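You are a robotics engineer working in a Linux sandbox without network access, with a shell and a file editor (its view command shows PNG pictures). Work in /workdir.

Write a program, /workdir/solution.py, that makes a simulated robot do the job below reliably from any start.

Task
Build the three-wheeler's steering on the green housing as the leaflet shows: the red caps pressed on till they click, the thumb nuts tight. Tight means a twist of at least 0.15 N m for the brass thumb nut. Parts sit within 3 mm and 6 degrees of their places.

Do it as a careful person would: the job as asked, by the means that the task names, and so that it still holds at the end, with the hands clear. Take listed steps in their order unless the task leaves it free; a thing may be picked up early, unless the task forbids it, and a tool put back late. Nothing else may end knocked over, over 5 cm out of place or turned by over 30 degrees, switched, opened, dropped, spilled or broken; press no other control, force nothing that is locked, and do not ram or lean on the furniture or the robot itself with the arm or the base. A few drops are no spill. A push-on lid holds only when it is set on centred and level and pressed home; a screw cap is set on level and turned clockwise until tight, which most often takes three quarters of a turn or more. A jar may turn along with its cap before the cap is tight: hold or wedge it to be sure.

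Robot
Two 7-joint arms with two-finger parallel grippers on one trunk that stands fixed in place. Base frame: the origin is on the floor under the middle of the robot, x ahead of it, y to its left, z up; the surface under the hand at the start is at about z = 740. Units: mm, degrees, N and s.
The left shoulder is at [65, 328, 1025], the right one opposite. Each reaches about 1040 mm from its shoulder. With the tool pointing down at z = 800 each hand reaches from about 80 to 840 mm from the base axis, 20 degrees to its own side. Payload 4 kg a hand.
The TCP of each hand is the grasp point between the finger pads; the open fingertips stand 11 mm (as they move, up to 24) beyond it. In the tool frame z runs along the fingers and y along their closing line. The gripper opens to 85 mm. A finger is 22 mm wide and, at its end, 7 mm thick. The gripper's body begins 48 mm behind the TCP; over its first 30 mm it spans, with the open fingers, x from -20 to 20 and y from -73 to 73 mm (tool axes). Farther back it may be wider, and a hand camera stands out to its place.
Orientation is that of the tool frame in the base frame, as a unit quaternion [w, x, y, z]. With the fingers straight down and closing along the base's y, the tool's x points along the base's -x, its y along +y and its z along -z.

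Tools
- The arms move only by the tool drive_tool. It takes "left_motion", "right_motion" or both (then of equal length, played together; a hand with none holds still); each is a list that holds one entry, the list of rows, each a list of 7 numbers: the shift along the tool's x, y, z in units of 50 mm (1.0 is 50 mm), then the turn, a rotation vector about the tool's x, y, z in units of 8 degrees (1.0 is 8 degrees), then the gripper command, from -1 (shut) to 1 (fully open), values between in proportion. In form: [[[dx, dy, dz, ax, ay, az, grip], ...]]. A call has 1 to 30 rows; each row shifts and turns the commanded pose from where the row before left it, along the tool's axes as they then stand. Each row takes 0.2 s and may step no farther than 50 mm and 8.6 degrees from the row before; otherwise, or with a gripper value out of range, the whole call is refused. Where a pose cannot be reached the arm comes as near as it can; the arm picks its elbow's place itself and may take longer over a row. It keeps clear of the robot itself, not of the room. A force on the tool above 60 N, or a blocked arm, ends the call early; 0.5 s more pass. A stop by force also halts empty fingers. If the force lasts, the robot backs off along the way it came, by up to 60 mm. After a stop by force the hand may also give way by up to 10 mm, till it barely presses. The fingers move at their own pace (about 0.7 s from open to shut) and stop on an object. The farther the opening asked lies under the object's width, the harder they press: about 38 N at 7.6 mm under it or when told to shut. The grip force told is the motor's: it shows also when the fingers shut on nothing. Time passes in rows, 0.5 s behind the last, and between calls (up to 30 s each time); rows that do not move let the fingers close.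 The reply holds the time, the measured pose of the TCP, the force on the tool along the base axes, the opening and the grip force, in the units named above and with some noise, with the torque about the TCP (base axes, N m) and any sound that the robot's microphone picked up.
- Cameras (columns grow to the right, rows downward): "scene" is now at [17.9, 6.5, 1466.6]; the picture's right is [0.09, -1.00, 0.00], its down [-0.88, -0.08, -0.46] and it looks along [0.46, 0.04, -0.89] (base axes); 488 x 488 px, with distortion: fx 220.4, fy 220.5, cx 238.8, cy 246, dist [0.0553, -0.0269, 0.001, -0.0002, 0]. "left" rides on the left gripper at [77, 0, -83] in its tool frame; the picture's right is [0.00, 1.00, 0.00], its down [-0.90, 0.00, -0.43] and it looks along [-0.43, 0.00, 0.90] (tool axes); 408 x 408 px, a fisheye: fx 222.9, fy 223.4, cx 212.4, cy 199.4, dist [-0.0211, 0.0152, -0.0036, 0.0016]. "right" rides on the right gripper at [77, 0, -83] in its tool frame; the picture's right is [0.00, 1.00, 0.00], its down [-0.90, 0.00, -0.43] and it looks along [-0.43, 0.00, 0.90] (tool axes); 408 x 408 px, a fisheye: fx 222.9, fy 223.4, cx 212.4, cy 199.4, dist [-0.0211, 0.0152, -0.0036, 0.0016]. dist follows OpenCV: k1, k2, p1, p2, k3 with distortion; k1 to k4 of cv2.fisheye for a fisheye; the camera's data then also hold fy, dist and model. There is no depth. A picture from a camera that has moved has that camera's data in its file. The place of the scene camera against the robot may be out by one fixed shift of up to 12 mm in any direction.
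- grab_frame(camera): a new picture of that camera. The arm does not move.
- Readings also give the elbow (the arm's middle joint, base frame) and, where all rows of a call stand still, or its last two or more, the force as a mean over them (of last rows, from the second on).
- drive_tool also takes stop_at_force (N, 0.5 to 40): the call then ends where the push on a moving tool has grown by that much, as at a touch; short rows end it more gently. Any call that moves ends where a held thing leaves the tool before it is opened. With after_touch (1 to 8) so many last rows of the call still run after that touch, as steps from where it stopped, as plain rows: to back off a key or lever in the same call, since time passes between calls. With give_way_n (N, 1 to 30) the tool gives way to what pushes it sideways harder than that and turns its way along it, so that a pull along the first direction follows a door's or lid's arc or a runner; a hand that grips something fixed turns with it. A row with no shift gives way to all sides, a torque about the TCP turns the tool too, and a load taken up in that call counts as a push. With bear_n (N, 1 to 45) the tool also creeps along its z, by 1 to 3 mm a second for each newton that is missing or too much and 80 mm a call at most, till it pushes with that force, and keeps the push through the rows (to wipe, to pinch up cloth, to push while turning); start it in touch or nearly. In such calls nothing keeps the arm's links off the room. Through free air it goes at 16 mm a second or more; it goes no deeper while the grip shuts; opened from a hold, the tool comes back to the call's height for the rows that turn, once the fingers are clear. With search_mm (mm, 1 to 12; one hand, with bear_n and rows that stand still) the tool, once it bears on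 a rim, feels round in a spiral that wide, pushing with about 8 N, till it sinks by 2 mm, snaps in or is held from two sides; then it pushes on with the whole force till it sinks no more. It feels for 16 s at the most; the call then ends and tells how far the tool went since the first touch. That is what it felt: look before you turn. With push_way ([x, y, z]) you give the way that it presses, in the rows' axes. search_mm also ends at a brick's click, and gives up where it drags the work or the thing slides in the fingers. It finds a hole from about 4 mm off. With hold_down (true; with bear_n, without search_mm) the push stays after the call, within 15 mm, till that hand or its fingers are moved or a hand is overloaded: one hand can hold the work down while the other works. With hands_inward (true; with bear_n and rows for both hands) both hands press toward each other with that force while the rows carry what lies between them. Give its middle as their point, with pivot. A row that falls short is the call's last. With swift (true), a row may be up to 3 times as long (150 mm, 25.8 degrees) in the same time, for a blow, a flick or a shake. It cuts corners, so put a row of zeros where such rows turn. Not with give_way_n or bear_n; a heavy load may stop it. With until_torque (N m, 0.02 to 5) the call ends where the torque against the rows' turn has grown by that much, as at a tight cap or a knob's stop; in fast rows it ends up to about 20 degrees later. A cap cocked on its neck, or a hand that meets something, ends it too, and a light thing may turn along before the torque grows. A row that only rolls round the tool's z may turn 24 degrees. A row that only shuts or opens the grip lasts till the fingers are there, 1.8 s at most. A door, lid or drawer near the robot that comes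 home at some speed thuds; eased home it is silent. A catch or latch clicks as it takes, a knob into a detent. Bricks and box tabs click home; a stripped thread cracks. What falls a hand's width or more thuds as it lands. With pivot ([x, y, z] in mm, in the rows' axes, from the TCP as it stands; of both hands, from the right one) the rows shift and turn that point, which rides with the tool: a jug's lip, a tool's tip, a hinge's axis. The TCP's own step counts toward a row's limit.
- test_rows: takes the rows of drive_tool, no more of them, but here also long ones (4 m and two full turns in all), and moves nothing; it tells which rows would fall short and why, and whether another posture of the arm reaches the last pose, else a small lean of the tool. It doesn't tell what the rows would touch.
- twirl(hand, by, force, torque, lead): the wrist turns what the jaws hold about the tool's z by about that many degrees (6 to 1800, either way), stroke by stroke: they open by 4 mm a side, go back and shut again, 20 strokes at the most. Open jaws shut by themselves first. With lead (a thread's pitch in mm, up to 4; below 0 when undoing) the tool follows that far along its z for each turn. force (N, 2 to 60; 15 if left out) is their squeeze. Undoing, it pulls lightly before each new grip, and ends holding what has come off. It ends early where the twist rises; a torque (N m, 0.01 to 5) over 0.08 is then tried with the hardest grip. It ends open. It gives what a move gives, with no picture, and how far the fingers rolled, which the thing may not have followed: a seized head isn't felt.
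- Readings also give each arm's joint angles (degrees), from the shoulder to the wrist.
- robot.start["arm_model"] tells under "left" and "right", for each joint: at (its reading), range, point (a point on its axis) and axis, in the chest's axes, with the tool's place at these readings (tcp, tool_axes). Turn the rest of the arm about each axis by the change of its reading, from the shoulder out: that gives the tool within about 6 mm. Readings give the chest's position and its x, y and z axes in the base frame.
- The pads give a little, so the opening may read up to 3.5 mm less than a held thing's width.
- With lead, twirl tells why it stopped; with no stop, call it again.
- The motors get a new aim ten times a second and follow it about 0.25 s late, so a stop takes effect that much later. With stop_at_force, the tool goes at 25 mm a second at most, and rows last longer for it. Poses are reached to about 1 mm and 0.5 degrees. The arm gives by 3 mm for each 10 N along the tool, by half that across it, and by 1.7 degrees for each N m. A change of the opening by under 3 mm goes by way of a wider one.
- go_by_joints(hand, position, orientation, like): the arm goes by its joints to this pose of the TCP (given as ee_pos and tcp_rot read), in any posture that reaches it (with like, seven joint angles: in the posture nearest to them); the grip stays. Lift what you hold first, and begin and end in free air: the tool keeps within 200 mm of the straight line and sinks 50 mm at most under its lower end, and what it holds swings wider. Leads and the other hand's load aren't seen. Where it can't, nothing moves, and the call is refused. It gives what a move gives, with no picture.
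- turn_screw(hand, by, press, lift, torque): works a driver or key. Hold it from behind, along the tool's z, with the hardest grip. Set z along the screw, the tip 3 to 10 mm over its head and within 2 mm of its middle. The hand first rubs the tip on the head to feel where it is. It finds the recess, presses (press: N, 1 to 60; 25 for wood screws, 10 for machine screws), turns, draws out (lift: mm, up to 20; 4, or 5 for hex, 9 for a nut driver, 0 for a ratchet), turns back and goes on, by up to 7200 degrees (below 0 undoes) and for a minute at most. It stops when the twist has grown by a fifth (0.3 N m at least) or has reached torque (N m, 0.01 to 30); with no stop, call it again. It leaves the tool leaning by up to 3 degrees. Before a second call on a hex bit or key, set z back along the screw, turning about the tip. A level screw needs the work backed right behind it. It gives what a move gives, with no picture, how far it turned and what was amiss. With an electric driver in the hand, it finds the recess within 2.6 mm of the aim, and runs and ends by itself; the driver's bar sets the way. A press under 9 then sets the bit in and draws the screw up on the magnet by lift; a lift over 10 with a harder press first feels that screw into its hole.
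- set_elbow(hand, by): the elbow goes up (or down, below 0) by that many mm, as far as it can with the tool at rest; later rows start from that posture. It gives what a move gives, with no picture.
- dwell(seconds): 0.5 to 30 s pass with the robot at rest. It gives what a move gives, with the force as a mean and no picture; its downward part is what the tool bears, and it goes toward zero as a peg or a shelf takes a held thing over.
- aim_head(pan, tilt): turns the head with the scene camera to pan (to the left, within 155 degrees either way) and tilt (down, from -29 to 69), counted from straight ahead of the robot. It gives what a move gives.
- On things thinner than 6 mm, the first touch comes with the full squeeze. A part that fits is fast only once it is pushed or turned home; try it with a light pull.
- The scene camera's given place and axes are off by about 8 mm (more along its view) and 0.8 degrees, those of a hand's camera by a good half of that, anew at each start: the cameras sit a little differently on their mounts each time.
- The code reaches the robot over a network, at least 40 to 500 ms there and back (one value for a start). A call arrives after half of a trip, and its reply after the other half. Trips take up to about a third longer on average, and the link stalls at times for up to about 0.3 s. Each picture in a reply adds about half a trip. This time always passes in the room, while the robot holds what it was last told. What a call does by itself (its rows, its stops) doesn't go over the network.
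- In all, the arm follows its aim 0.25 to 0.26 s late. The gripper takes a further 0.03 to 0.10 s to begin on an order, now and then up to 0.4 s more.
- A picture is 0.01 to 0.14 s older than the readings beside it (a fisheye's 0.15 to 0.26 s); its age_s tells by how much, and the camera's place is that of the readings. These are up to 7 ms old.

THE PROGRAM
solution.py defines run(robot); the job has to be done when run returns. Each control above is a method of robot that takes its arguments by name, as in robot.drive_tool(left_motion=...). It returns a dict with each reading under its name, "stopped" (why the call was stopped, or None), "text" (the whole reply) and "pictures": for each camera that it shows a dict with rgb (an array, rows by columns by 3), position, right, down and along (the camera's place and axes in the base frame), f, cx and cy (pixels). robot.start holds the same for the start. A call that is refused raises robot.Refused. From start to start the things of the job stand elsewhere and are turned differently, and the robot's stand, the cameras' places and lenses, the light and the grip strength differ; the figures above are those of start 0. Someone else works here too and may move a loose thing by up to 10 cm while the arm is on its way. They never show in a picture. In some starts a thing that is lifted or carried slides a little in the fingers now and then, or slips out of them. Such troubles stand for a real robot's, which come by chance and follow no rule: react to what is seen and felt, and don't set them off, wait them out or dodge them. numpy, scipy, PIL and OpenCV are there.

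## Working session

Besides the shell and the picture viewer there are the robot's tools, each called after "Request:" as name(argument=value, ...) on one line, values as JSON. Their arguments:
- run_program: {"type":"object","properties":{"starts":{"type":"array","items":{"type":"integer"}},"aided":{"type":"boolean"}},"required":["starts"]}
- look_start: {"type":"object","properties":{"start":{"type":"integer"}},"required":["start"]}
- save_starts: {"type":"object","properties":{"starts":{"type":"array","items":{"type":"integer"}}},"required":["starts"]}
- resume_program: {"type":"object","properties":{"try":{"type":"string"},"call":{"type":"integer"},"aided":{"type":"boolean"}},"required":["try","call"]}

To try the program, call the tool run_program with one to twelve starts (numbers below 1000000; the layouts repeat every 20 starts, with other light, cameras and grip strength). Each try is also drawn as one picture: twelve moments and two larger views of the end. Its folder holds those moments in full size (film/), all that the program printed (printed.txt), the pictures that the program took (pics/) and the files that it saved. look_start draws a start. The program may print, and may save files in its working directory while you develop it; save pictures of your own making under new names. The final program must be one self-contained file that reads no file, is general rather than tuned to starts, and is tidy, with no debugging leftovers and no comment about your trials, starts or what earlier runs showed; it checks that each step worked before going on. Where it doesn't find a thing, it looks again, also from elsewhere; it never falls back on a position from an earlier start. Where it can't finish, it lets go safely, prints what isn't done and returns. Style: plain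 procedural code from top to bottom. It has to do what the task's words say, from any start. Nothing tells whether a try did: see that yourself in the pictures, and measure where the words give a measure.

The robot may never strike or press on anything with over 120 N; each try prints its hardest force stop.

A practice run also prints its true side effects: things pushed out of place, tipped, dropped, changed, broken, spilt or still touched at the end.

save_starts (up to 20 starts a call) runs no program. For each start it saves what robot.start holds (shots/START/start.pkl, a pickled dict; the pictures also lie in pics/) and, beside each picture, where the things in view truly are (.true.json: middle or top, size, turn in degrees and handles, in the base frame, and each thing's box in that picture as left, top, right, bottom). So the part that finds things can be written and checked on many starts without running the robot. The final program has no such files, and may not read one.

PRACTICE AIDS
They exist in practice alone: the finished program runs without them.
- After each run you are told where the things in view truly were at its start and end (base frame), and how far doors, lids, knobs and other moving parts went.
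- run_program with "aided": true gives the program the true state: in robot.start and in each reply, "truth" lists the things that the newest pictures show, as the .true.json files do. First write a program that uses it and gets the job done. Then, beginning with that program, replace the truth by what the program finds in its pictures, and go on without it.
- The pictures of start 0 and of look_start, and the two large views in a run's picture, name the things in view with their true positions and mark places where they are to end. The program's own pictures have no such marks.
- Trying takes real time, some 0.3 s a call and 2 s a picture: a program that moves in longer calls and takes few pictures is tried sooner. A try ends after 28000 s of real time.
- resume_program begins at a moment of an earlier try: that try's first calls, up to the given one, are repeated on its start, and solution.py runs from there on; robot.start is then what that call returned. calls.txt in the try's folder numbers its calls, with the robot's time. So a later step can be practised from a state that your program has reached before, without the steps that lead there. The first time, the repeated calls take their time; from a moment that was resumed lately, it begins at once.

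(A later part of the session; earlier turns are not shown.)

```bash
cd /workdir && cat src/p1_shapes.py src/p2_parts.py
```

```text
"""Build the three-wheeler's steering on the green housing, step by step as the leaflet shows.

Every part is found by fitting its outline to the hand cameras' pictures, picked with a grasp
that is checked for reach and clearance, measured again in the fingers and lowered by touch.

Poses are 4 x 4 matrices in the board's frame: the origin lies on top of the housing midway
between its kingpins, x points away from the robot, y to its left, z up. Units: mm, degrees, N.
"""
from types import SimpleNamespace

import cv2
import numpy as np
from scipy.ndimage import gaussian_filter1d
from scipy.spatial.transform import Rotation

X, Y, Z = np.eye(3)
state = SimpleNamespace()


# ---------------------------------------------------------------- poses

def unit(v):
    v = np.asarray(v, float)
    return v / np.sqrt((v * v).sum(-1, keepdims=True) + 1e-24)


def turn(axis, degrees=1.0):
    return cv2.Rodrigues(np.radians(degrees) * np.asarray(axis, float))[0]


def turn_vector(rotation):
    return np.degrees(Rotation.from_matrix(rotation).as_rotvec())


def pose_of(place=(0, 0, 0), rotation=None):
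    pose = np.eye(4)
    pose[:3, 3] = place
    if rotation is not None:
        pose[:3, :3] = rotation
    return pose


def inverse(pose):
    return pose_of(-pose[:3, 3] @ pose[:3, :3], pose[:3, :3].T)


def apply(pose, points):
    return np.asarray(points, float) @ pose[:3, :3].T + pose[:3, 3]


def shifted(pose, by):
    return pose_of(pose[:3, 3] + by, pose[:3, :3])


def backed(pose, by):
    """A tool's pose drawn back along its fingers."""
    return shifted(pose, -by * pose[:3, 2])


def turned_about(pose, point, rotation):
    return pose_of(point + rotation @ (pose[:3, 3] - point), rotation @ pose[:3, :3])


def distance(a, b):
    return np.linalg.norm(a[:3, 3] - b[:3, 3])


def angle(a, b):
    return np.degrees(np.arccos(np.clip((np.sum(a[:3, :3] * b[:3, :3]) - 1) / 2, -1, 1)))


def up_turn(direction):
    """The shortest rotation that makes this direction point up."""
    direction = unit(direction)
    axis = np.cross(direction, Z) if abs(direction[2]) < 0.999999 else X
    return turn(unit(axis), np.degrees(np.arccos(np.clip(direction[2], -1, 1))))


# ---------------------------------------------------------------- solids
# A solid is a union of convex lumps, each given by its corner points.

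BEARINGS = unit(np.unique(np.round(
    [turn(axis, a) @ np.roll(axis, 1) for axis in (X, Y, Z) for a in np.arange(0, 360, 22.5)]
    + [unit([x, y, z]) for x in (-1, 1) for y in (-1, 1) for z in (-1, 1)], 6) + 0.0, axis=0))


def box(x0, x1, y0, y1, z0, z1):
    return np.array([[x, y, z] for x in (x0, x1) for y in (y0, y1) for z in (z0, z1)], float)


def bevelled(x, y, z):
    return np.vstack([box(-1, 1, -1, 1, -1, 1) * ([x, y, z] - 0.7 * (1 - axis)) for axis in (X, Y, Z)])


def cylinder(x, y, radius, z0, z1, sides=24):
    a = np.arange(sides) * 2 * np.pi / sides
    return np.vstack([np.c_[x + radius * np.cos(a), y + radius * np.sin(a), np.full(sides, z)]
                      for z in sorted({z0, z1})])


def solid_of(*lumps):
    points = np.vstack(lumps)
    starts = np.cumsum([0] + [len(lump) for lump in lumps[:-1]])
    middles = np.array([(lump.min(0) + lump.max(0)) / 2 for lump in lumps])
    radii = np.array([np.linalg.norm(lump - m, axis=1).max() for lump, m in zip(lumps, middles)])
    return SimpleNamespace(lumps=lumps, points=points, starts=starts, middles=middles, radii=radii,
                           bounds=np.maximum.reduceat(points @ BEARINGS.T, starts))


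def gap(solid, pose, other, other_pose, sweep=(0, 0, 0)):
    """The least clearance between two solids while the first one shifts by `sweep`."""
    relative = inverse(other_pose) @ pose
    sweep = np.asarray(sweep, float) @ other_pose[:3, :3]
    middles = apply(relative, solid.middles) @ BEARINGS.T + np.minimum(BEARINGS @ sweep, 0)
    rough = (middles[:, None] - other.bounds).max(2) - solid.radii[:, None]
    if rough.min() > 15:
        return rough.min()
    axes = relative[:3, :3].T
    across = unit(np.cross(axes[:, None], np.eye(3)).reshape(9, 3) + 1e-9)
    ways = np.vstack([BEARINGS, BEARINGS @ axes, across, -across])
    low = np.minimum.reduceat(ways @ apply(relative, solid.points).T, solid.starts, axis=1)
    high = np.maximum.reduceat(ways @ other.points.T, other.starts, axis=1)
    low += np.minimum(ways @ sweep, 0)[:, None]
    return (low[:, :, None] - high[:, None]).max(0).min()


def clearance(solid, pose, things, sweep=(0, 0, 0)):
    return min([gap(solid, pose, other, at, sweep) for other, at in things], default=99.0)


def inside(point, things, margin=0.0):
    return any((BEARINGS @ apply(inverse(pose), point) < solid.bounds + margin).all(1).any() for solid, pose in things)


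def hidden(eye, points, things, margin=1.0):
    """Which points have one of the things between them and the eye."""
    result = np.zeros(len(points), bool)
    for solid, pose in things if len(points) else []:
        ways = pose[:3, :3] @ BEARINGS.T
        start, run = (eye - pose[:3, 3]) @ ways, (points - eye) @ ways + 1e-9
        for bounds in solid.bounds[(start + np.minimum(run.min(0), 0) < solid.bounds + margin).all(1)]:
            share = (bounds + margin - start) / run
            result |= np.where(run < 0, share, 0).max(1) < np.where(run > 0, share, 0.975).min(1)
    return result


def in_the_way(things, eyes, place, radius):
    """The things' lumps that may hide a ball of this radius from one of the eyes."""
    line = np.vstack([np.linspace(eye, place, 30) for eye in eyes])
    kept = []
    for solid, pose in things:
        beyond = (apply(inverse(pose), line) @ BEARINGS.T)[:, None] - solid.bounds
        near = (beyond.max(2) < np.tile(np.linspace(8, radius + 8, 30), len(eyes))[:, None]).any(0)
        if near.any():
            kept.append((SimpleNamespace(bounds=solid.bounds[near]), pose))
    return kept


def housing_deck():
    corners = [(20.1, 70.1), (-40.9, 70.1), (-73.2, 50.8)]
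    rim = np.vstack([cylinder(x, s * y, 14.5, 0, 0) for x, y in corners for s in (1, -1)])
    rim = cv2.convexHull(rim[:, :2].astype(np.float32))[:, 0]
    return np.array([[x, y, z] for x, y in rim for z in (-7.3, -0.3)], float)


def tyre(y, z):
    rings = [cylinder(0, 0, 37.3 + 12.65 * np.cos(a), 12 * np.sin(a), 12 * np.sin(a), 40)
             for a in np.radians(np.arange(-90, 91, 18))]
    return np.vstack(rings)[:, [0, 2, 1]] + [0, y, z]


TABLE_Z, BOARD_Z, WALL_Y = -52.0, -40.0, 600.0
SIDES = (1, -1)
DECK = solid_of(housing_deck(), box(20, 89.5, -31.9, 31.9, -7.3, -0.3))
FITTINGS = solid_of(
    box(-61.3, -58.7, -34.3, 34.3, 0, 7), box(-41.3, -38.7, -34.3, 34.3, 0, 7),
    *[lump for s in SIDES for lump in (
        cylinder(0, 68 * s, 4, 0, 42, 8), cylinder(0, 32 * s, 8, 0, 28.5, 8),
        cylinder(0, 32 * s, 3, 28.5, 47, 8), box(-61, -39, 31.7 * s, 34.3 * s, 0, 7),
        box(-84.5, -70.8, 14 * s, 23.3 * s, 0, 12))])
BOARD = solid_of(
    box(-120, 180, -380, 380, TABLE_Z, BOARD_Z), box(-101, 48, -55, 55, BOARD_Z, -3.5),
    *[lump for s in SIDES for lump in (
        cylinder(105, 265 * s, 9, BOARD_Z, 0, 8), cylinder(105, 265 * s, 4, 0, 20, 8),
        box(124, 156, 101 + 45 * s, 109 + 45 * s, BOARD_Z, -23),
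        box(118, 162, -109 + 45 * s, -101 + 45 * s, BOARD_Z, -30),
        *[cylinder(-70, y * s, 7, BOARD_Z, -32, 8) for y in (195, 255, 315)])])
TABLE = solid_of(box(-400, 400, -900, WALL_Y, -100, TABLE_Z))
LEAFLET = solid_of(np.array([[x, y, z] for x, z in ((195, TABLE_Z), (318, 215), (390, 215), (390, TABLE_Z))
                             for y in (-211, 211)], float))
WALLS = solid_of(box(-900, 500, WALL_Y, 900, -100, 900), box(400, 700, -900, 900, -100, 900))


def fingertip(opening):
    """How far the fingertips stand beyond the TCP at this opening."""
    return np.sqrt(57.15 ** 2 - (opening / 2 - 6) ** 2) - 32.85


def hand_solids(opening):
    """The fingers' ends, their links and the back of the hand, in the tool's frame."""
    key = round(opening)
    if key not in state.hand_solids:
        y, tip = key / 2, fingertip(key)
        fingers = []
        links = [np.vstack([box(-15, 15, -18, 18, -50, -48), box(-20, 20, -42, 42, -100, -80)])]
        for s in SIDES:
            fingers += [box(-11, 11, s * y, s * (y + 7), tip - 38, tip),
                        box(-7.5, 7.5, s * (y + 6), s * (y + 13), tip - 38, tip - 7.5),
                        box(-14, 14, s * (y + 1), s * (y + 14), tip - 52, tip - 37)]
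            links.append(np.vstack([box(-19.5, 19.5, s * (y + 6), s * (y + 14), tip - 52, tip - 40),
                                    box(-8, 8, s * (y + 14), s * (y + 31), tip - 56, tip - 43),
                                    box(-8, 8, s * 40, s * (65 + y / 5), -80, -62),
                                    box(-19.5, 19.5, s * 8, s * 20, -85, -75)]))
        back = [cylinder(0, 0, 42, -350, -97, 12), box(-57, -28, -20, 20, -120, -78),
                box(64, 101, -17, 17, -118, -80), box(30, 82, -46, 46, -165, -140)]
        state.hand_solids[key] = solid_of(*fingers), solid_of(*links), solid_of(*back)
    return state.hand_solids[key]


def surroundings(*but):
    """Everything known to stand in the room as (solid, pose), except these parts."""
    things = [(solid, np.eye(4)) for solid in (TABLE, BOARD, LEAFLET, WALLS, *state.cloth)]
    things += [(DECK, state.housing), (FITTINGS, state.housing)]
    return things + [(part.solid, part.pose) for part in state.parts
                     if part.pose is not None and not any(part is other for other in but)]


# ---------------------------------------------------------------- the parts

def new_grasp(pose, width, cost, kind="plain"):
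    """A grasp, as the tool's pose in the part's frame, the width gripped and how little it is liked."""
    return SimpleNamespace(pose=pose, width=width, cost=cost, kind=kind)


def grasps_at(tip, approach, closing, width, cost=0.0, kind="plain"):
    """The two grasps, camera to either side, that put the middle of the fingertips at this point."""
    place = np.asarray(tip, float) - approach * fingertip(width)
    return [new_grasp(pose_of(place, np.array([np.cross(y, approach), y, approach]).T), width, cost, kind)
            for y in (closing, -closing)]


def makeshift(grasps):
    """The grasps tipped sideways, slid across or made shallower: good only for fetching a part to a better spot."""
    changes = [turned_about(np.eye(4), 19 * Z, turn(X, 13 * s)) for s in SIDES]
    changes += [pose_of([x, 0, z]) for x, z in ((8, 0), (-8, 0), (0, -3), (8, -3), (-8, -3))]
    return [new_grasp(grasp.pose @ change, grasp.width, grasp.cost + 11, "makeshift")
            for grasp in grasps for change in changes]


def leaning_grasps(closing, width, floors, leans, slides=(0,), inset=4.0, cost=0.0):
    """Grasps from above, leaning about the closing line, whose pads reach down to one of the floors."""
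    grasps = []
    for lean in sorted({s * lean for lean in leans for s in SIDES}):
        approach, across = turn(closing, lean) @ -Z, np.cross(closing, Z)
        edge = 11 * np.sign(lean) * turn(closing, lean) @ across
        corner = np.sign(lean) * np.interp(abs(lean), (0, 15, 45), (11, inset, 0)) * across
        for rank, floor in enumerate(floors):
            for slide in slides:
                grasps += grasps_at(corner + floor * Z + slide * across - edge, approach, closing, width,
                                    cost + abs(lean) / 30 + 0.4 * rank + abs(slide) / 8)
    return grasps


def lying_grasps(up, closing, width, floor, leans=(0, 15), at=0):
    """Grasps from above, centred `at` along the part's axis, for a part that lies with this direction up."""
    frame = pose_of(at * Z, up_turn(up).T)
    return [new_grasp(frame @ grasp.pose, width, grasp.cost + 2)
            for grasp in leaning_grasps(up_turn(up) @ closing, width, (floor,), leans)]


def toppled_grasps(radius, height, waist, corners):
    """Grasps for a round part that lies on its side or on its head; `waist` is the middle of its widest piece.

    Those at 45 degrees turn it over by a quarter; their pads reach out to `corners`, given as (x, z).
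    """
    grasps = (lying_grasps(X, Y, 2 * radius, -5.5, at=waist) + lying_grasps(X, Z, height, -3, (0,))
              + lying_grasps(-Z, Y, 2 * radius, 1 - height / 2))
    for x, z in corners:
        approach = unit([1, 0, np.sign(z)])
        grasps += grasps_at([x, 0, z] - 11 * approach, approach, Y, 2 * radius, 1.5)
    return grasps


def clear_of(solid, grasps):
    """The grasps whose open hand does not touch the part itself."""
    return [grasp for grasp in grasps
            if all(gap(piece, grasp.pose, solid, np.eye(4)) > 1 for piece in hand_solids(grasp.width + 10))]


def new_part(name, looks, solid, goal, entry, grasps, rests, turns, lean, short=0):
    """A part, as its colours with their outlines, its bulk and its place on the housing.

    It begins to go in `entry` above that place, held at most `lean` from the vertical, and is
    let go `short` of it. `rests` are its directions that can point up when it lies loose,
    `turns` leave it the same.
    """
    return SimpleNamespace(name=name, looks=looks, solid=solid, goal=pose_of(goal), entry=entry, lean=lean, short=short,
                           grasps=clear_of(solid, grasps), rests=rests, turns=np.array([pose_of(rotation=r) for r in turns]),
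                           pose=None, hold=None, fitted=False, misses=0)


HALF_TURNS = [np.eye(3), turn(Z, 180), turn(X, 180), turn(Y, 180)]
SPINS = [turn(Z, a) for a in range(0, 360, 15)]
DEEP_GRIP = 12


def reflector():
    grasps = (leaning_grasps(Y, 40, (0.5, 4), (0, 15, 30), inset=6)
              + leaning_grasps(X, 7, (0.5, 4), (0, 15, 30, 45), (0, 10, -10), 9, cost=0.3)
              + lying_grasps(X, Y, 40, -2.7) + lying_grasps(X, Z, 28, -2.7, (0, 15, 30))
              + lying_grasps(Y, X, 7, 0, (0, 30)) + lying_grasps(Y, Z, 28, 0, (0, 30)))
    for height in (6, 9):
        approach = unit([1, 0, -1])
        grasps += grasps_at([2.5, 0, height] - 11 * unit([1, 0, 1]), approach, Y, 40, 5)
    return new_part("reflector", [("orange", solid_of(bevelled(3.35, 19.6, 13.8)))],
                    solid_of(box(-3.5, 3.5, -20, 20, -14, 14)), (-77.7, 0, 14), 12, grasps, (Z, X, Y), HALF_TURNS, 35)


def block(side):
    grasps = (leaning_grasps(Y, 26, (0.5,), (0, 15, 30, 45), (0, 5, -5), 7)
              + leaning_grasps(X, 16, (0.5,), (0, 15, 30, 45), (0, 5, -5, 10.5, -10.5), 9) + lying_grasps(Y, X, 16, 0))
    return new_part("block", [("yellow", solid_of(bevelled(7.75, 12.7, 7.75)))],
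                    solid_of(box(-8, 8, -13, 13, -8, 8)), (-50, 18 * side, 8), 7, grasps, (Z, Y),
                    [turn(Y, a) @ half for a in (0, 90) for half in HALF_TURNS], 47)


def bush(side):
    grasps = leaning_grasps(Y, 20.5, (-7, -1.2), (0, 15, 45), inset=3) + grasps_at(3 * X, X, Z, 4, 4)
    return new_part("bush", [("silver", solid_of(cylinder(0, 0, 10.2, -1.9, 1.9)))],
                    solid_of(cylinder(0, 0, 10.3, -2, 2, 12)), (0, 68 * side, 2), 42, grasps, (Z, X),
                    [flip @ spin for flip in HALF_TURNS[::2] for spin in SPINS], 17, 6)


def knuckle(side):
    wheel = tyre(48 * side, 12)
    body = [cylinder(0, 0, 10.7, 0.2, 23.8), cylinder(0, 12, 6.8, 8 * side, 38 * side, 16)[:, [0, 2, 1]],
            np.vstack([cylinder(-50.2, 0, 6.7, 6.8, 13.9), box(-9, -8, -6.7, 6.7, 6.8, 13.9)])]
    pin = cylinder(-50, 0, 3, 14, 28, 12)
    grasps = []
    for around in range(0, 360, 15):
        outward, sideways = turn(Y, around) @ Z, turn(Z, around) @ X
        for radius, cost, kind in ((DEEP_GRIP, 0, "deep"), (22, 0.5, "plain")):
            grasps += grasps_at([0, 48 * side, 12] + radius * outward, -outward, Y, 24, cost, kind)
        if sideways[1] * side < -0.1:
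            grasps += grasps_at(12 * Z - 9 * sideways, -sideways, Z, 24, 2)
            for x, y in ((-29, 0), (-19, -2 * side)):
                grasps += grasps_at([x, y, 10.3] - 5 * sideways, -sideways, Z, 7, 2)
    rests = [unit(up) * [1, side, 1] for up in ([0, 57, 82], [-58, 57, 58], [-78, 63, 0], [-58, 57, -58], [0, 57, -82], -Y)]
    return new_part("knuckle", [("pink", solid_of(wheel)), ("black", solid_of(*body)), ("silver", solid_of(pin))],
                    solid_of(wheel[::2], *body, pin), (0, 68 * side, 4), 38, grasps, rests, [np.eye(3)], 62)


def rod():
    tongue = np.vstack([box(-6, 6, -4, 4, -12, 0), box(-6, 6, -2.7, 2.7, -14.8, 0)])
    lumps = [box(-6.7, 6.7, -62, 62, 0, 5), box(-4.6, 4.6, -13.8, 13.8, 5, 20), tongue,
             cylinder(0, 68, 9, -0.2, 5.2), cylinder(0, -68, 9, -0.2, 5.2)]
    grasps = (leaning_grasps(X, 10, (7,), (0, 15, 30, 45), inset=9, cost=8)
              + leaning_grasps(Y, 28, (7, 10), (0, 15, 30, 45), inset=5))
    for lean, x, z, width in ((45, 4.6, 9.2, 28), (90, -0.8, 17.5, 28), (105, -2.8, 20.5, 28), (135, -1, -9.5, 8)):
        for s in SIDES:
            grasps += grasps_at([x * s, 0, z], turn(Y, lean * s) @ -Z, Y, width, 3)
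    return new_part("rod", [("silver", solid_of(*lumps))], solid_of(*lumps), (-50, 0, 18), 15, grasps,
                    (Z, X, unit([1, 0, -0.29]), -Z), HALF_TURNS[:2], 47)


def cap(side):
    grasps = leaning_grasps(Y, 15, (-4, -2), (0, 15, 45)) + toppled_grasps(7.5, 12, 0, ((6.3, -9.5), (10.8, 5)))
    return new_part("cap", [("red", solid_of(cylinder(0, 0, 7.2, -5.9, 5)))],
                    solid_of(cylinder(0, 0, 7.4, -6, 6, 12)), (-50, 68 * side, 29), 10, grasps, (Z, X, -Z), SPINS, 2)


def plate():
    grasps = leaning_grasps(X, 32, (-8, -2.8), (0, 15, 30, 45), inset=10)
    grasps += leaning_grasps(X, 32, (-7.5, -2.8), (0, 15, 30), (20, -20), 10, cost=8)
    return new_part("plate", [("blue", solid_of(bevelled(15.8, 81.7, 4.2)))],
                    solid_of(box(-16, 16, -82, 82, -4, 4)), (0, 0, 32.7), 18.5, grasps, (Z, X), HALF_TURNS, 47)


def nut(side):
    lumps = [cylinder(0, 0, 12.2, -2.2, 6.3), cylinder(0, 0, 7, -6.3, -2.2)]
    grasps = leaning_grasps(Y, 24, (-5,), (0, 15, 45)) + toppled_grasps(12, 12.6, 2, ((11, -7), (13.5, 5.3)))
    return new_part("nut", [("brass", solid_of(*lumps))], solid_of(*lumps), (0, 32 * side, 43), 10.5, grasps,
                    (Z, X, -Z), SPINS, 2, 6)


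def leaflet_order():
    return [reflector(), *map(block, SIDES), *map(bush, SIDES), *map(knuckle, SIDES), rod(),
            *map(cap, SIDES), plate(), *map(nut, SIDES)]


def is_large(part):
    return np.ptp(part.solid.points) > 60


def middle_of(part):
    return apply(part.pose, part.looks[0][1].middles[0])


def lowest(part, pose):
    return apply(pose, part.solid.points)[:, 2].min()


def ground(place):
    """The height of what would bear a small thing put down here."""
    top = TABLE_Z
    for bounds in np.vstack([BOARD.bounds, DECK.bounds]):
        height = bounds[BEARINGS[:, 2].argmax()]
        if (BEARINGS @ [place[0], place[1], height - 1] <= bounds).all():
            top = max(top, height)
    return top
```

```bash
cd /workdir && cat src/p3_motion.py src/p6_plan.py
```

```text
# ---------------------------------------------------------------- the arms

def make_arm(name, side):
    """Work out the arm's measures by turning the maker's model to its zero posture."""
    model = state.robot.start["arm_model"][name]
    moved, points, axes = pose_of(state.robot.start["chest position"]), [], []
    for at, point, axis in zip(model["at"], model["point"], model["axis"]):
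        points.append(apply(moved, point))
        axes.append(moved[:3, :3] @ axis)
        moved = moved @ turned_about(np.eye(4), np.array(point), turn(unit(axis), -at))
    heights = [points[1][2], points[3][2], points[5][2], apply(moved, model["tcp"])[2]]
    arm = SimpleNamespace(name=name, side=side, shoulder=np.array([*points[0][:2], heights[0]]),
                          links=np.diff(heights), signs=np.sign(np.sum(axes, axis=1)),
                          board=np.eye(4), opening=85.0, lens=None, lens_turn=np.eye(3), tint=np.ones(3))
    arm.aim = tool_pose(arm)
    arm.home = pose_of([340, 340 * side, 1000], turn(Z, -130 * side) @ turn(Y, 180))
    return arm


def tool_pose(arm):
    w, x, y, z = state.reading[arm.name + "_tcp_rot"]
    rotation = Rotation.from_quat([x, y, z, w]).as_matrix()
    return inverse(arm.board) @ pose_of(state.reading[arm.name + "_ee_pos"], rotation)


def opening_of(arm):
    return state.reading[arm.name + "_opening"]


def joints_of(arm):
    return np.array(state.reading[arm.name + "_joint angles"]) * arm.signs


def set_board(arm, board):
    """Take `board`, a pose in the present frame, as the board's frame from now on."""
    arm.board = arm.board @ board
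    arm.aim, arm.home = inverse(board) @ arm.aim, inverse(board) @ arm.home


def wrist_from_shoulder(arm, poses):
    return poses[..., :3, 3] - poses[..., :3, 2] * arm.links[2] - apply(inverse(arm.board), arm.shoulder)


def joints_for(arm, poses):
    """The joint angles that reach a pose, or each of many, with the elbow straight up."""
    upper, fore, _ = arm.links
    wrist = wrist_from_shoulder(arm, poses) @ arm.board[:3, :3].T
    span = np.clip(np.linalg.norm(wrist, axis=-1), 150, upper + fore - 0.1)
    swing = np.arctan2(wrist[..., 1], wrist[..., 0])
    lean = np.arccos(unit(wrist)[..., 2]) - np.arccos((upper ** 2 + span ** 2 - fore ** 2) / (2 * upper * span))
    bend = np.arccos((span ** 2 - upper ** 2 - fore ** 2) / (2 * upper * fore))
    hinge = np.stack([-np.sin(swing), np.cos(swing), 0 * swing], -1)
    forearm = np.stack([np.cos(swing) * np.sin(lean + bend), np.sin(swing) * np.sin(lean + bend), np.cos(lean + bend)], -1)
    m = np.stack([np.cross(hinge, forearm), hinge, forearm], -2) @ arm.board[:3, :3] @ poses[..., :3, :3]
    return np.degrees([swing, lean, 0 * swing, bend, np.arctan2(m[..., 1, 2], m[..., 0, 2]),
                       np.arccos(np.clip(m[..., 2, 2], -1, 1)), np.arctan2(-m[..., 2, 1], m[..., 2, 0])])


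def pose_for(arm, joints):
    pose = pose_of(arm.shoulder)
    for joint, axis, length in zip(joints, (Z, Y) * 4, (0, 0, arm.links[0], 0, arm.links[1], 0, arm.links[2])):
        pose = pose @ pose_of(length * Z, turn(axis, joint))
    return inverse(arm.board) @ pose @ pose_of(rotation=turn(Z, 180))


def strain(arm, poses):
    """0 for a pose in easy reach, up to 1 near the limits, infinite beyond them.

    The limits are those of the joints, and the room left to the trunk, the other arm and the wall.
    """
    q = joints_for(arm, poses)
    room = [q[3] - 13, 138 - q[3], 115 - abs(q[4]), q[5] - 14, 112 - q[5], (158 - abs(q[6])) / 2]
    for behind in (0, arm.links[2]):
        place = poses[..., :3, 3] - behind * poses[..., :3, 2]
        x, y, _ = np.moveaxis(apply(arm.board, place), -1, 0)
        room += [(arm.side * y + 70 + 0.8 * np.maximum(x - 340, 0)) / 6, (x - 170) / 3]
    room = np.min(room + [WALL_Y - 80 - place[..., 1]], axis=0)
    return np.where(room < 0, np.inf, np.clip(1 - room / 18, 0, 1))


def within_reach(arm, pose):
    """The pose, drawn level toward the shoulder as far as the arm's length asks."""
    wrist = wrist_from_shoulder(arm, pose)
    level = np.sqrt(max((arm.links[0] + arm.links[1] - 8) ** 2 - wrist[2] ** 2, 1))
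    return shifted(pose, -unit(wrist * [1, 1, 0]) * max(0, np.hypot(*wrist[:2]) - level))


def nearest_arm(place):
    return min(state.arms.values(), key=lambda arm: np.linalg.norm(apply(arm.board, place) - arm.shoulder))


def drive(arm, poses, step=45.0, pause=0, openings=None, **options):
    """Move through these poses in straight lines. False if the robot stopped on the way."""
    rows, aims = [], [arm.aim]
    for pose, opening in zip(poses, openings or [arm.opening] * len(poses)):
        start = aims[-1]
        shift, roll = pose[:3, 3] - start[:3, 3], turn_vector(start[:3, :3].T @ pose[:3, :3])
        count = int(max(np.linalg.norm(shift) / step, np.linalg.norm(roll) / 8.4)) + 1
        for _ in range(count):
            move = shift @ aims[-1][:3, :3] / count
            rows.append([*move / 50, *roll / count / 8, np.clip(opening / 42.5 - 1, -1, 1)])
            aims.append(aims[-1] @ pose_of(move, turn(roll / count)))
        arm.opening = opening
    rows += [[0] * 6 + rows[-1][6:]] * pause
    aims += aims[-1:] * pause
    for first in range(0, len(rows), 30):
        motion = {arm.name + "_motion": [np.array(rows[first:first + 30], float).tolist()]}
        state.reading = state.robot.drive_tool(**motion, **options)
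        state.sounds += [line for line in state.reading["text"].splitlines() if line.startswith("heard")]
        arm.aim, now = aims[min(first + 30, len(rows))], tool_pose(arm)
        if "lies on the row's line" in (state.reading["stopped"] or ""):
            way = unit(arm.aim[:3, 3] - aims[first][:3, 3])
            arm.aim = shifted(arm.aim, way * (way @ (now[:3, 3] - arm.aim[:3, 3])))
        astray = distance(arm.aim, now) > 9 or angle(arm.aim, now) > 3
        if astray or distance(aims[0], now) > 60 or "bear_n" in options or "measured one" in (state.reading["stopped"] or ""):
            arm.aim = now
        if astray or state.reading["stopped"]:
            return False
    return True


def set_fingers(arm, opening):
    drive(arm, [arm.aim], openings=[float(np.clip(opening, 0, 85))])


def feel(arm, shift, force=5.0, step=4.0):
    """Shift the hand slowly. False if it touched something on the way."""
    return drive(arm, [shifted(arm.aim, shift)], step, stop_at_force=force)


def press(arm, force, **options):
    """Bear straight down with this force."""
    drive(arm, [arm.aim], pause=2, bear_n=force, push_way=(-arm.aim[2, :3]).tolist(), **options)


def settle(arm, pose, tolerance=0.35):
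    """Correct the aim until the measured TCP is at the pose; the joints stick a little."""
    for _ in range(5):
        now = tool_pose(arm)
        error = pose[:3, 3] - now[:3, 3]
        if np.hypot(*error[:2]) < tolerance and abs(error[2]) < tolerance + 0.3 and angle(pose, now) < 0.5:
            return
        gain = 1.0 if np.linalg.norm(error) > 1.5 else 0.7
        roll = turn_vector(pose[:3, :3] @ now[:3, :3].T) * (angle(pose, now) > 0.4)
        if not drive(arm, [pose_of(arm.aim[:3, 3] + gain * error, turn(roll) @ arm.aim[:3, :3])], 5, stop_at_force=8):
            return


def set_posture(arm, pose):
    """Go to a pose in free air by the joints, ending with the elbow straight up."""
    target = arm.board @ pose
    x, y, z, w = Rotation.from_matrix(target[:3, :3]).as_quat().tolist()
    try:
        state.reading = state.robot.go_by_joints(
            hand=arm.name, position=target[:3, 3].tolist(), orientation=[w, x, y, z],
            like=(joints_for(arm, pose) * arm.signs).tolist())
    except state.robot.Refused:
        return False
    arrived = distance(tool_pose(arm), pose) < 3
    arm.aim = pose if arrived else tool_pose(arm)
    return arrived


def elbow_room(arm):
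    return WALL_Y - apply(inverse(arm.board), state.reading[arm.name + "_elbow"])[1]


def raise_elbow(arm):
    """The elbow drifts sideways as the hand turns; bring it back up, and sooner if it nears the wall."""
    if elbow_room(arm) < 135 and joints_of(arm)[2] < -8:
        note("tuck", elbow_room(arm), joints_of(arm)[2])  #D
        if set_posture(arm, arm.aim):
            note("tucked", elbow_room(arm), joints_of(arm)[2])  #D
            return
    elif abs(joints_of(arm)[2]) < 25:
        return
    state.reading = state.robot.set_elbow(hand=arm.name, by=300)
    drive(arm, [arm.aim], pause=2)
    note("elbow", joints_of(arm)[2], elbow_room(arm))  #D


def follow(arm, way, step):
    """Drive along a way through free air, in stages so short that the elbow cannot drift into the wall."""
    while way:
        count = max(int((elbow_room(arm) - 75) / 15), 3)
        if not drive(arm, way[:count], step, pause=2):
            return False
        raise_elbow(arm)
        way = way[count:]
    return True


def swing(arm, start, end):
    """Poses along an even turn of the joints, never sinking below the straight line."""
    q0, q1 = joints_for(arm, start), joints_for(arm, end)
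    count = int(max(np.abs(q1 - q0).max() / 7.5, distance(start, end) / 40)) + 1
    path = []
    for share in np.arange(1, count) / count:
        pose = pose_for(arm, q0 + share * (q1 - q0))
        pose[2, 3] = start[2, 3] + share * (end[2, 3] - start[2, 3])
        path.append(within_reach(arm, pose))
    return path + [end]


def holding(arm):
    return arm.opening == 0 and opening_of(arm) > 2.5


def travel(arm, goal, held=None):
    """Bring the hand, and the part it holds, to a pose in free air by the lowest clear way."""
    other = state.arms[-arm.side]
    if goal is not arm.home and distance(other.aim, other.home) > 30:
        travel(other, other.home)
    things = surroundings(held)
    load = [(solid, np.eye(4)) for solid in hand_solids(max(arm.opening, opening_of(arm)))]
    load += [(held.solid, held.hold)] if held else []
    best = None
    for height, front in [(z, x) for z in (TABLE_Z, 40, 70, 100, 130, 160, 200, 240) for x in (400, 140, 60)]:
        lifted = [within_reach(arm, shifted(pose, max(0, height - pose[2, 3]) * Z)) for pose in (arm.aim, goal)]
        ends = [shifted(pose, min(0, front - pose[0, 3]) * X) for pose in lifted]
        path = swing(arm, *ends)
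        room = min([clearance(solid, pose @ at, things) for pose in path[:-1] for solid, at in load], default=99)
        if best is None or room > best[0] + 1:
            best = room, [arm.aim, lifted[0], ends[0], *path, lifted[1], goal]
        if room > 16:
            break
    way = [pose for before, pose in zip(best[1], best[1][1:]) if not np.allclose(before, pose, atol=1e-3)]
    if follow(arm, way or [goal], 30 if held else 45):
        return True
    note("TRAVEL FAILED", goal[:3, 3], goal[:3, 2], distance(goal, tool_pose(arm)), angle(goal, tool_pose(arm)), joints_of(arm), joints_for(arm, goal))  #D
    if held and not holding(arm):
        return False
    feel(arm, within_reach(arm, shifted(arm.aim, max(0, 170 - arm.aim[2, 3]) * Z))[:3, 3] - arm.aim[:3, 3], 15)
    above = within_reach(arm, shifted(goal, max(0, 170 - goal[2, 3]) * Z))
    return set_posture(arm, above) and drive(arm, [goal], 30, pause=2)


# ---------------------------------------------------------------- choosing grasps

APPROACH = 55.0
REGRASP_COST = 4.0
PADS_BELOW = {"plate": 12, "bush": 6, "cap": 5, "nut": 3}
SPOTS = ([(x, y) for x in (-175, -215, -260) for y in range(-400, 401, 100)]
         + [(15, y * s) for y in (180, 290, 470) for s in SIDES])


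def reach_costs(arm, tools, lean=73):
    """How awkward each tool pose is for this arm; infinite if out of reach or leaning over too far."""
    leans = np.degrees(np.arccos(np.clip(-tools[..., 2, 2], -1, 1)))
    worst = strain(arm, np.array([tools, pose_of(25 * Z) @ tools, tools @ pose_of(-APPROACH * Z)])).max(0)
    return np.where(leans > lean, np.inf, 3 * worst ** 2 + (leans / 45) ** 2)


def hand_room(tool, width, things):
    """How much wider than `width` the fingers can open on their way to this pose, and the cost of the tightness."""
    way = -APPROACH * tool[:3, 2]
    hard = [(solid, pose) for solid, pose in things if not any(solid is cloth for cloth in state.cloth)]
    behind = clearance(hand_solids(width)[2], tool, things, way) - 6
    for spare, cost in ((16, 0), (9, 0.4), (4.5, 1.5)) if behind > 0 else ():
        fingers, links, _ = hand_solids(width + spare + 1)
        room = min(behind, clearance(fingers, tool, hard, way))
        if room > 0.3:
            room = min(room, clearance(links, tool, things, way) - 1.5, clearance(fingers, shifted(tool, way), hard, 90 * Z))
        if room > 0.3:
            return spare, cost + max(0, 1 - room / 4)
    return 0, np.inf


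def grasp_costs(grasps, poses, things, lean=73):
    """The cost of each grasp of a part in each pose, as [pose, hand, grasp]."""
    tools = np.asarray(poses)[:, None] @ [grasp.pose for grasp in grasps]
    costs = np.stack([reach_costs(arm, tools, lean) for arm in state.arms.values()], 1) + [grasp.cost / 2 for grasp in grasps]
    for p, g in np.argwhere(np.isfinite(costs.min(1))):
        costs[p, :, g] += hand_room(tools[p, g], grasps[g].width, things)[1]
    return costs


def askew(grasp, by):
    """A deep wheel grasp begun this many degrees out of the wheel's plane: the squeeze then rights the wheel."""
    depth, skew = 37.3 - DEEP_GRIP, np.radians(by)
    width = 12 + 12 / np.cos(skew) + (depth + 12 * skew) * np.tan(skew)
    way = np.sign(grasp.pose[1, 1] * grasp.pose[1, 3])
    change = turned_about(np.eye(4), (fingertip(24) - depth) * Z, turn(X, way * by))
    change = change @ pose_of([0, way * (width / 2 - 12), 12 * skew + fingertip(24) - fingertip(width)])
    return new_grasp(grasp.pose @ change, width, grasp.cost + 1.4 + (by / 21) ** 2 if grasp.kind == "deep" else np.inf)


def ways_to_pick(part):
    """The part's like poses, each with the grasps as they are begun, and their costs."""
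    poses, things = part.pose @ part.turns, surroundings(part)
    ways, costs = [(pose, part.grasps) for pose in poses], [grasp_costs(part.grasps, poses, things)]
    for by in (12, 24, 36) if part.name == "knuckle" else ():
        ways.append((part.pose, [askew(grasp, by) for grasp in part.grasps]))
        costs.append(grasp_costs(ways[-1][1], poses, things))
    return ways, np.vstack(costs)


def resting_places(part):
    """Poses in which the part could be put down on free ground, with the likely cost of each grasp there."""
    radius = np.linalg.norm(part.solid.points - part.looks[0][1].middles[0], axis=1).max()
    space = solid_of(cylinder(0, 0, radius + 8, 4, 90, 12))
    things = [thing for thing in surroundings(part) if thing[0] is not TABLE]
    spots = [np.array([*spot, ground(spot)]) for spot in SPOTS]
    spots = [spot for spot in spots if clearance(space, pose_of(spot), things) > 3]
    bare_table, poses, costs = [(TABLE, pose_of(-TABLE_Z * Z))], [], []
    ups = unit([[1, 0, 0.15], [0, 0.195, 1]]) if part.name == "rod" else part.rests
    for up in ups if spots else []:
        rest = pose_of(rotation=up_turn(up))
        x, y, _ = apply(rest, part.looks[0][1].middles[0])
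        rest = shifted(rest, [-x, -y, PADS_BELOW.get(part.name, 0) - lowest(part, rest)])
        tools = (rest @ part.turns)[:, None] @ [grasp.pose for grasp in part.grasps]
        moves = np.array([pose_of(spot, turn(Z, yaw)) for spot in spots for yaw in range(0, 360, 30)])
        table = np.full((len(moves), 2, len(part.grasps)), np.inf)
        for t, g in np.argwhere(tools[..., 2, 2] < -0.28):
            cost = part.grasps[g].cost / 2 + hand_room(tools[t, g], part.grasps[g].width, bare_table)[1]
            for a, arm in enumerate(state.arms.values()):
                table[:, a, g] = np.minimum(table[:, a, g], cost + reach_costs(arm, moves @ tools[t, g]))
        poses += list(moves @ rest)
        costs += list(table)
    return poses, np.array(costs)


def route(part, here, aside):
    """The best hand and grasp, given their costs here, and where to take the part with them.

    That is its place on the housing if one grasp will do, else a better pose on the table.
    """
    things = surroundings(part)
    at_goal = grasp_costs(part.grasps, shifted(state.housing @ part.goal, part.short * Z) @ part.turns, things, part.lean)
    at_goal[..., [grasp.kind == "makeshift" for grasp in part.grasps]] = np.inf
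    there = at_goal.min(0)
    totals, rest, at_end = here + (np.inf if aside else there), None, at_goal
    if np.isfinite(here.min()) and totals.min() > here.min() + there.min() + REGRASP_COST:
        places, costs = resting_places(part)
        checked = {}
        while places:
            onward = there
            for _ in range(3):
                via = costs + (costs + onward).min((1, 2), keepdims=True) + REGRASP_COST
                onward = np.minimum(there, via.min(0))
            best = (here + via).min((1, 2)).argmin()
            if best in checked or len(checked) > 20:
                break
            checked[best] = grasp_costs(part.grasps, places[best] @ part.turns, things)
            costs[best] = checked[best].min(0) - 0.1
        for n in checked:
            if (here + via[n]).min() < totals.min():
                totals, rest, at_end = here + via[n], places[n], checked[n]
    if not np.isfinite(totals.min()):
        return None
    a, g = np.unravel_index(totals.argmin(), totals.shape)
    return SimpleNamespace(arm=state.arms[SIDES[a]], grasp=part.grasps[g], choice=(a, g), cost=totals.min(),
                           rest=rest, turn=part.turns[at_end[:, a, g].argmin()])


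def plan(part, aside=False):
    """The part's best next move from where it lies; None if no hand can get at it."""
    ways, picks = ways_to_pick(part)
    move = route(part, picks.min(0), aside)
    if move:
        move.pose, begun = ways[picks[(slice(None), *move.choice)].argmin()]
        move.begun = begun[move.choice[1]]
    elif part.grasps[-1].kind != "makeshift" and part.name != "knuckle":
        usual = part.grasps
        part.grasps = usual + clear_of(part.solid, makeshift(usual))
        move = plan(part, aside)
        note("makeshift", move is not None)  #D
        part.grasps = usual
    return move


def replan(part, move, aside):
    """The best move for a part that sits otherwise in the fingers than was planned."""
    part.grasps.append(new_grasp(inverse(part.hold), move.grasp.width, 0, move.grasp.kind))
    here = np.full((2, len(part.grasps)), np.inf)
    here[SIDES.index(move.arm.side), -1] = 0
    move = route(part, here, aside)
    part.grasps.pop()
    return move
```

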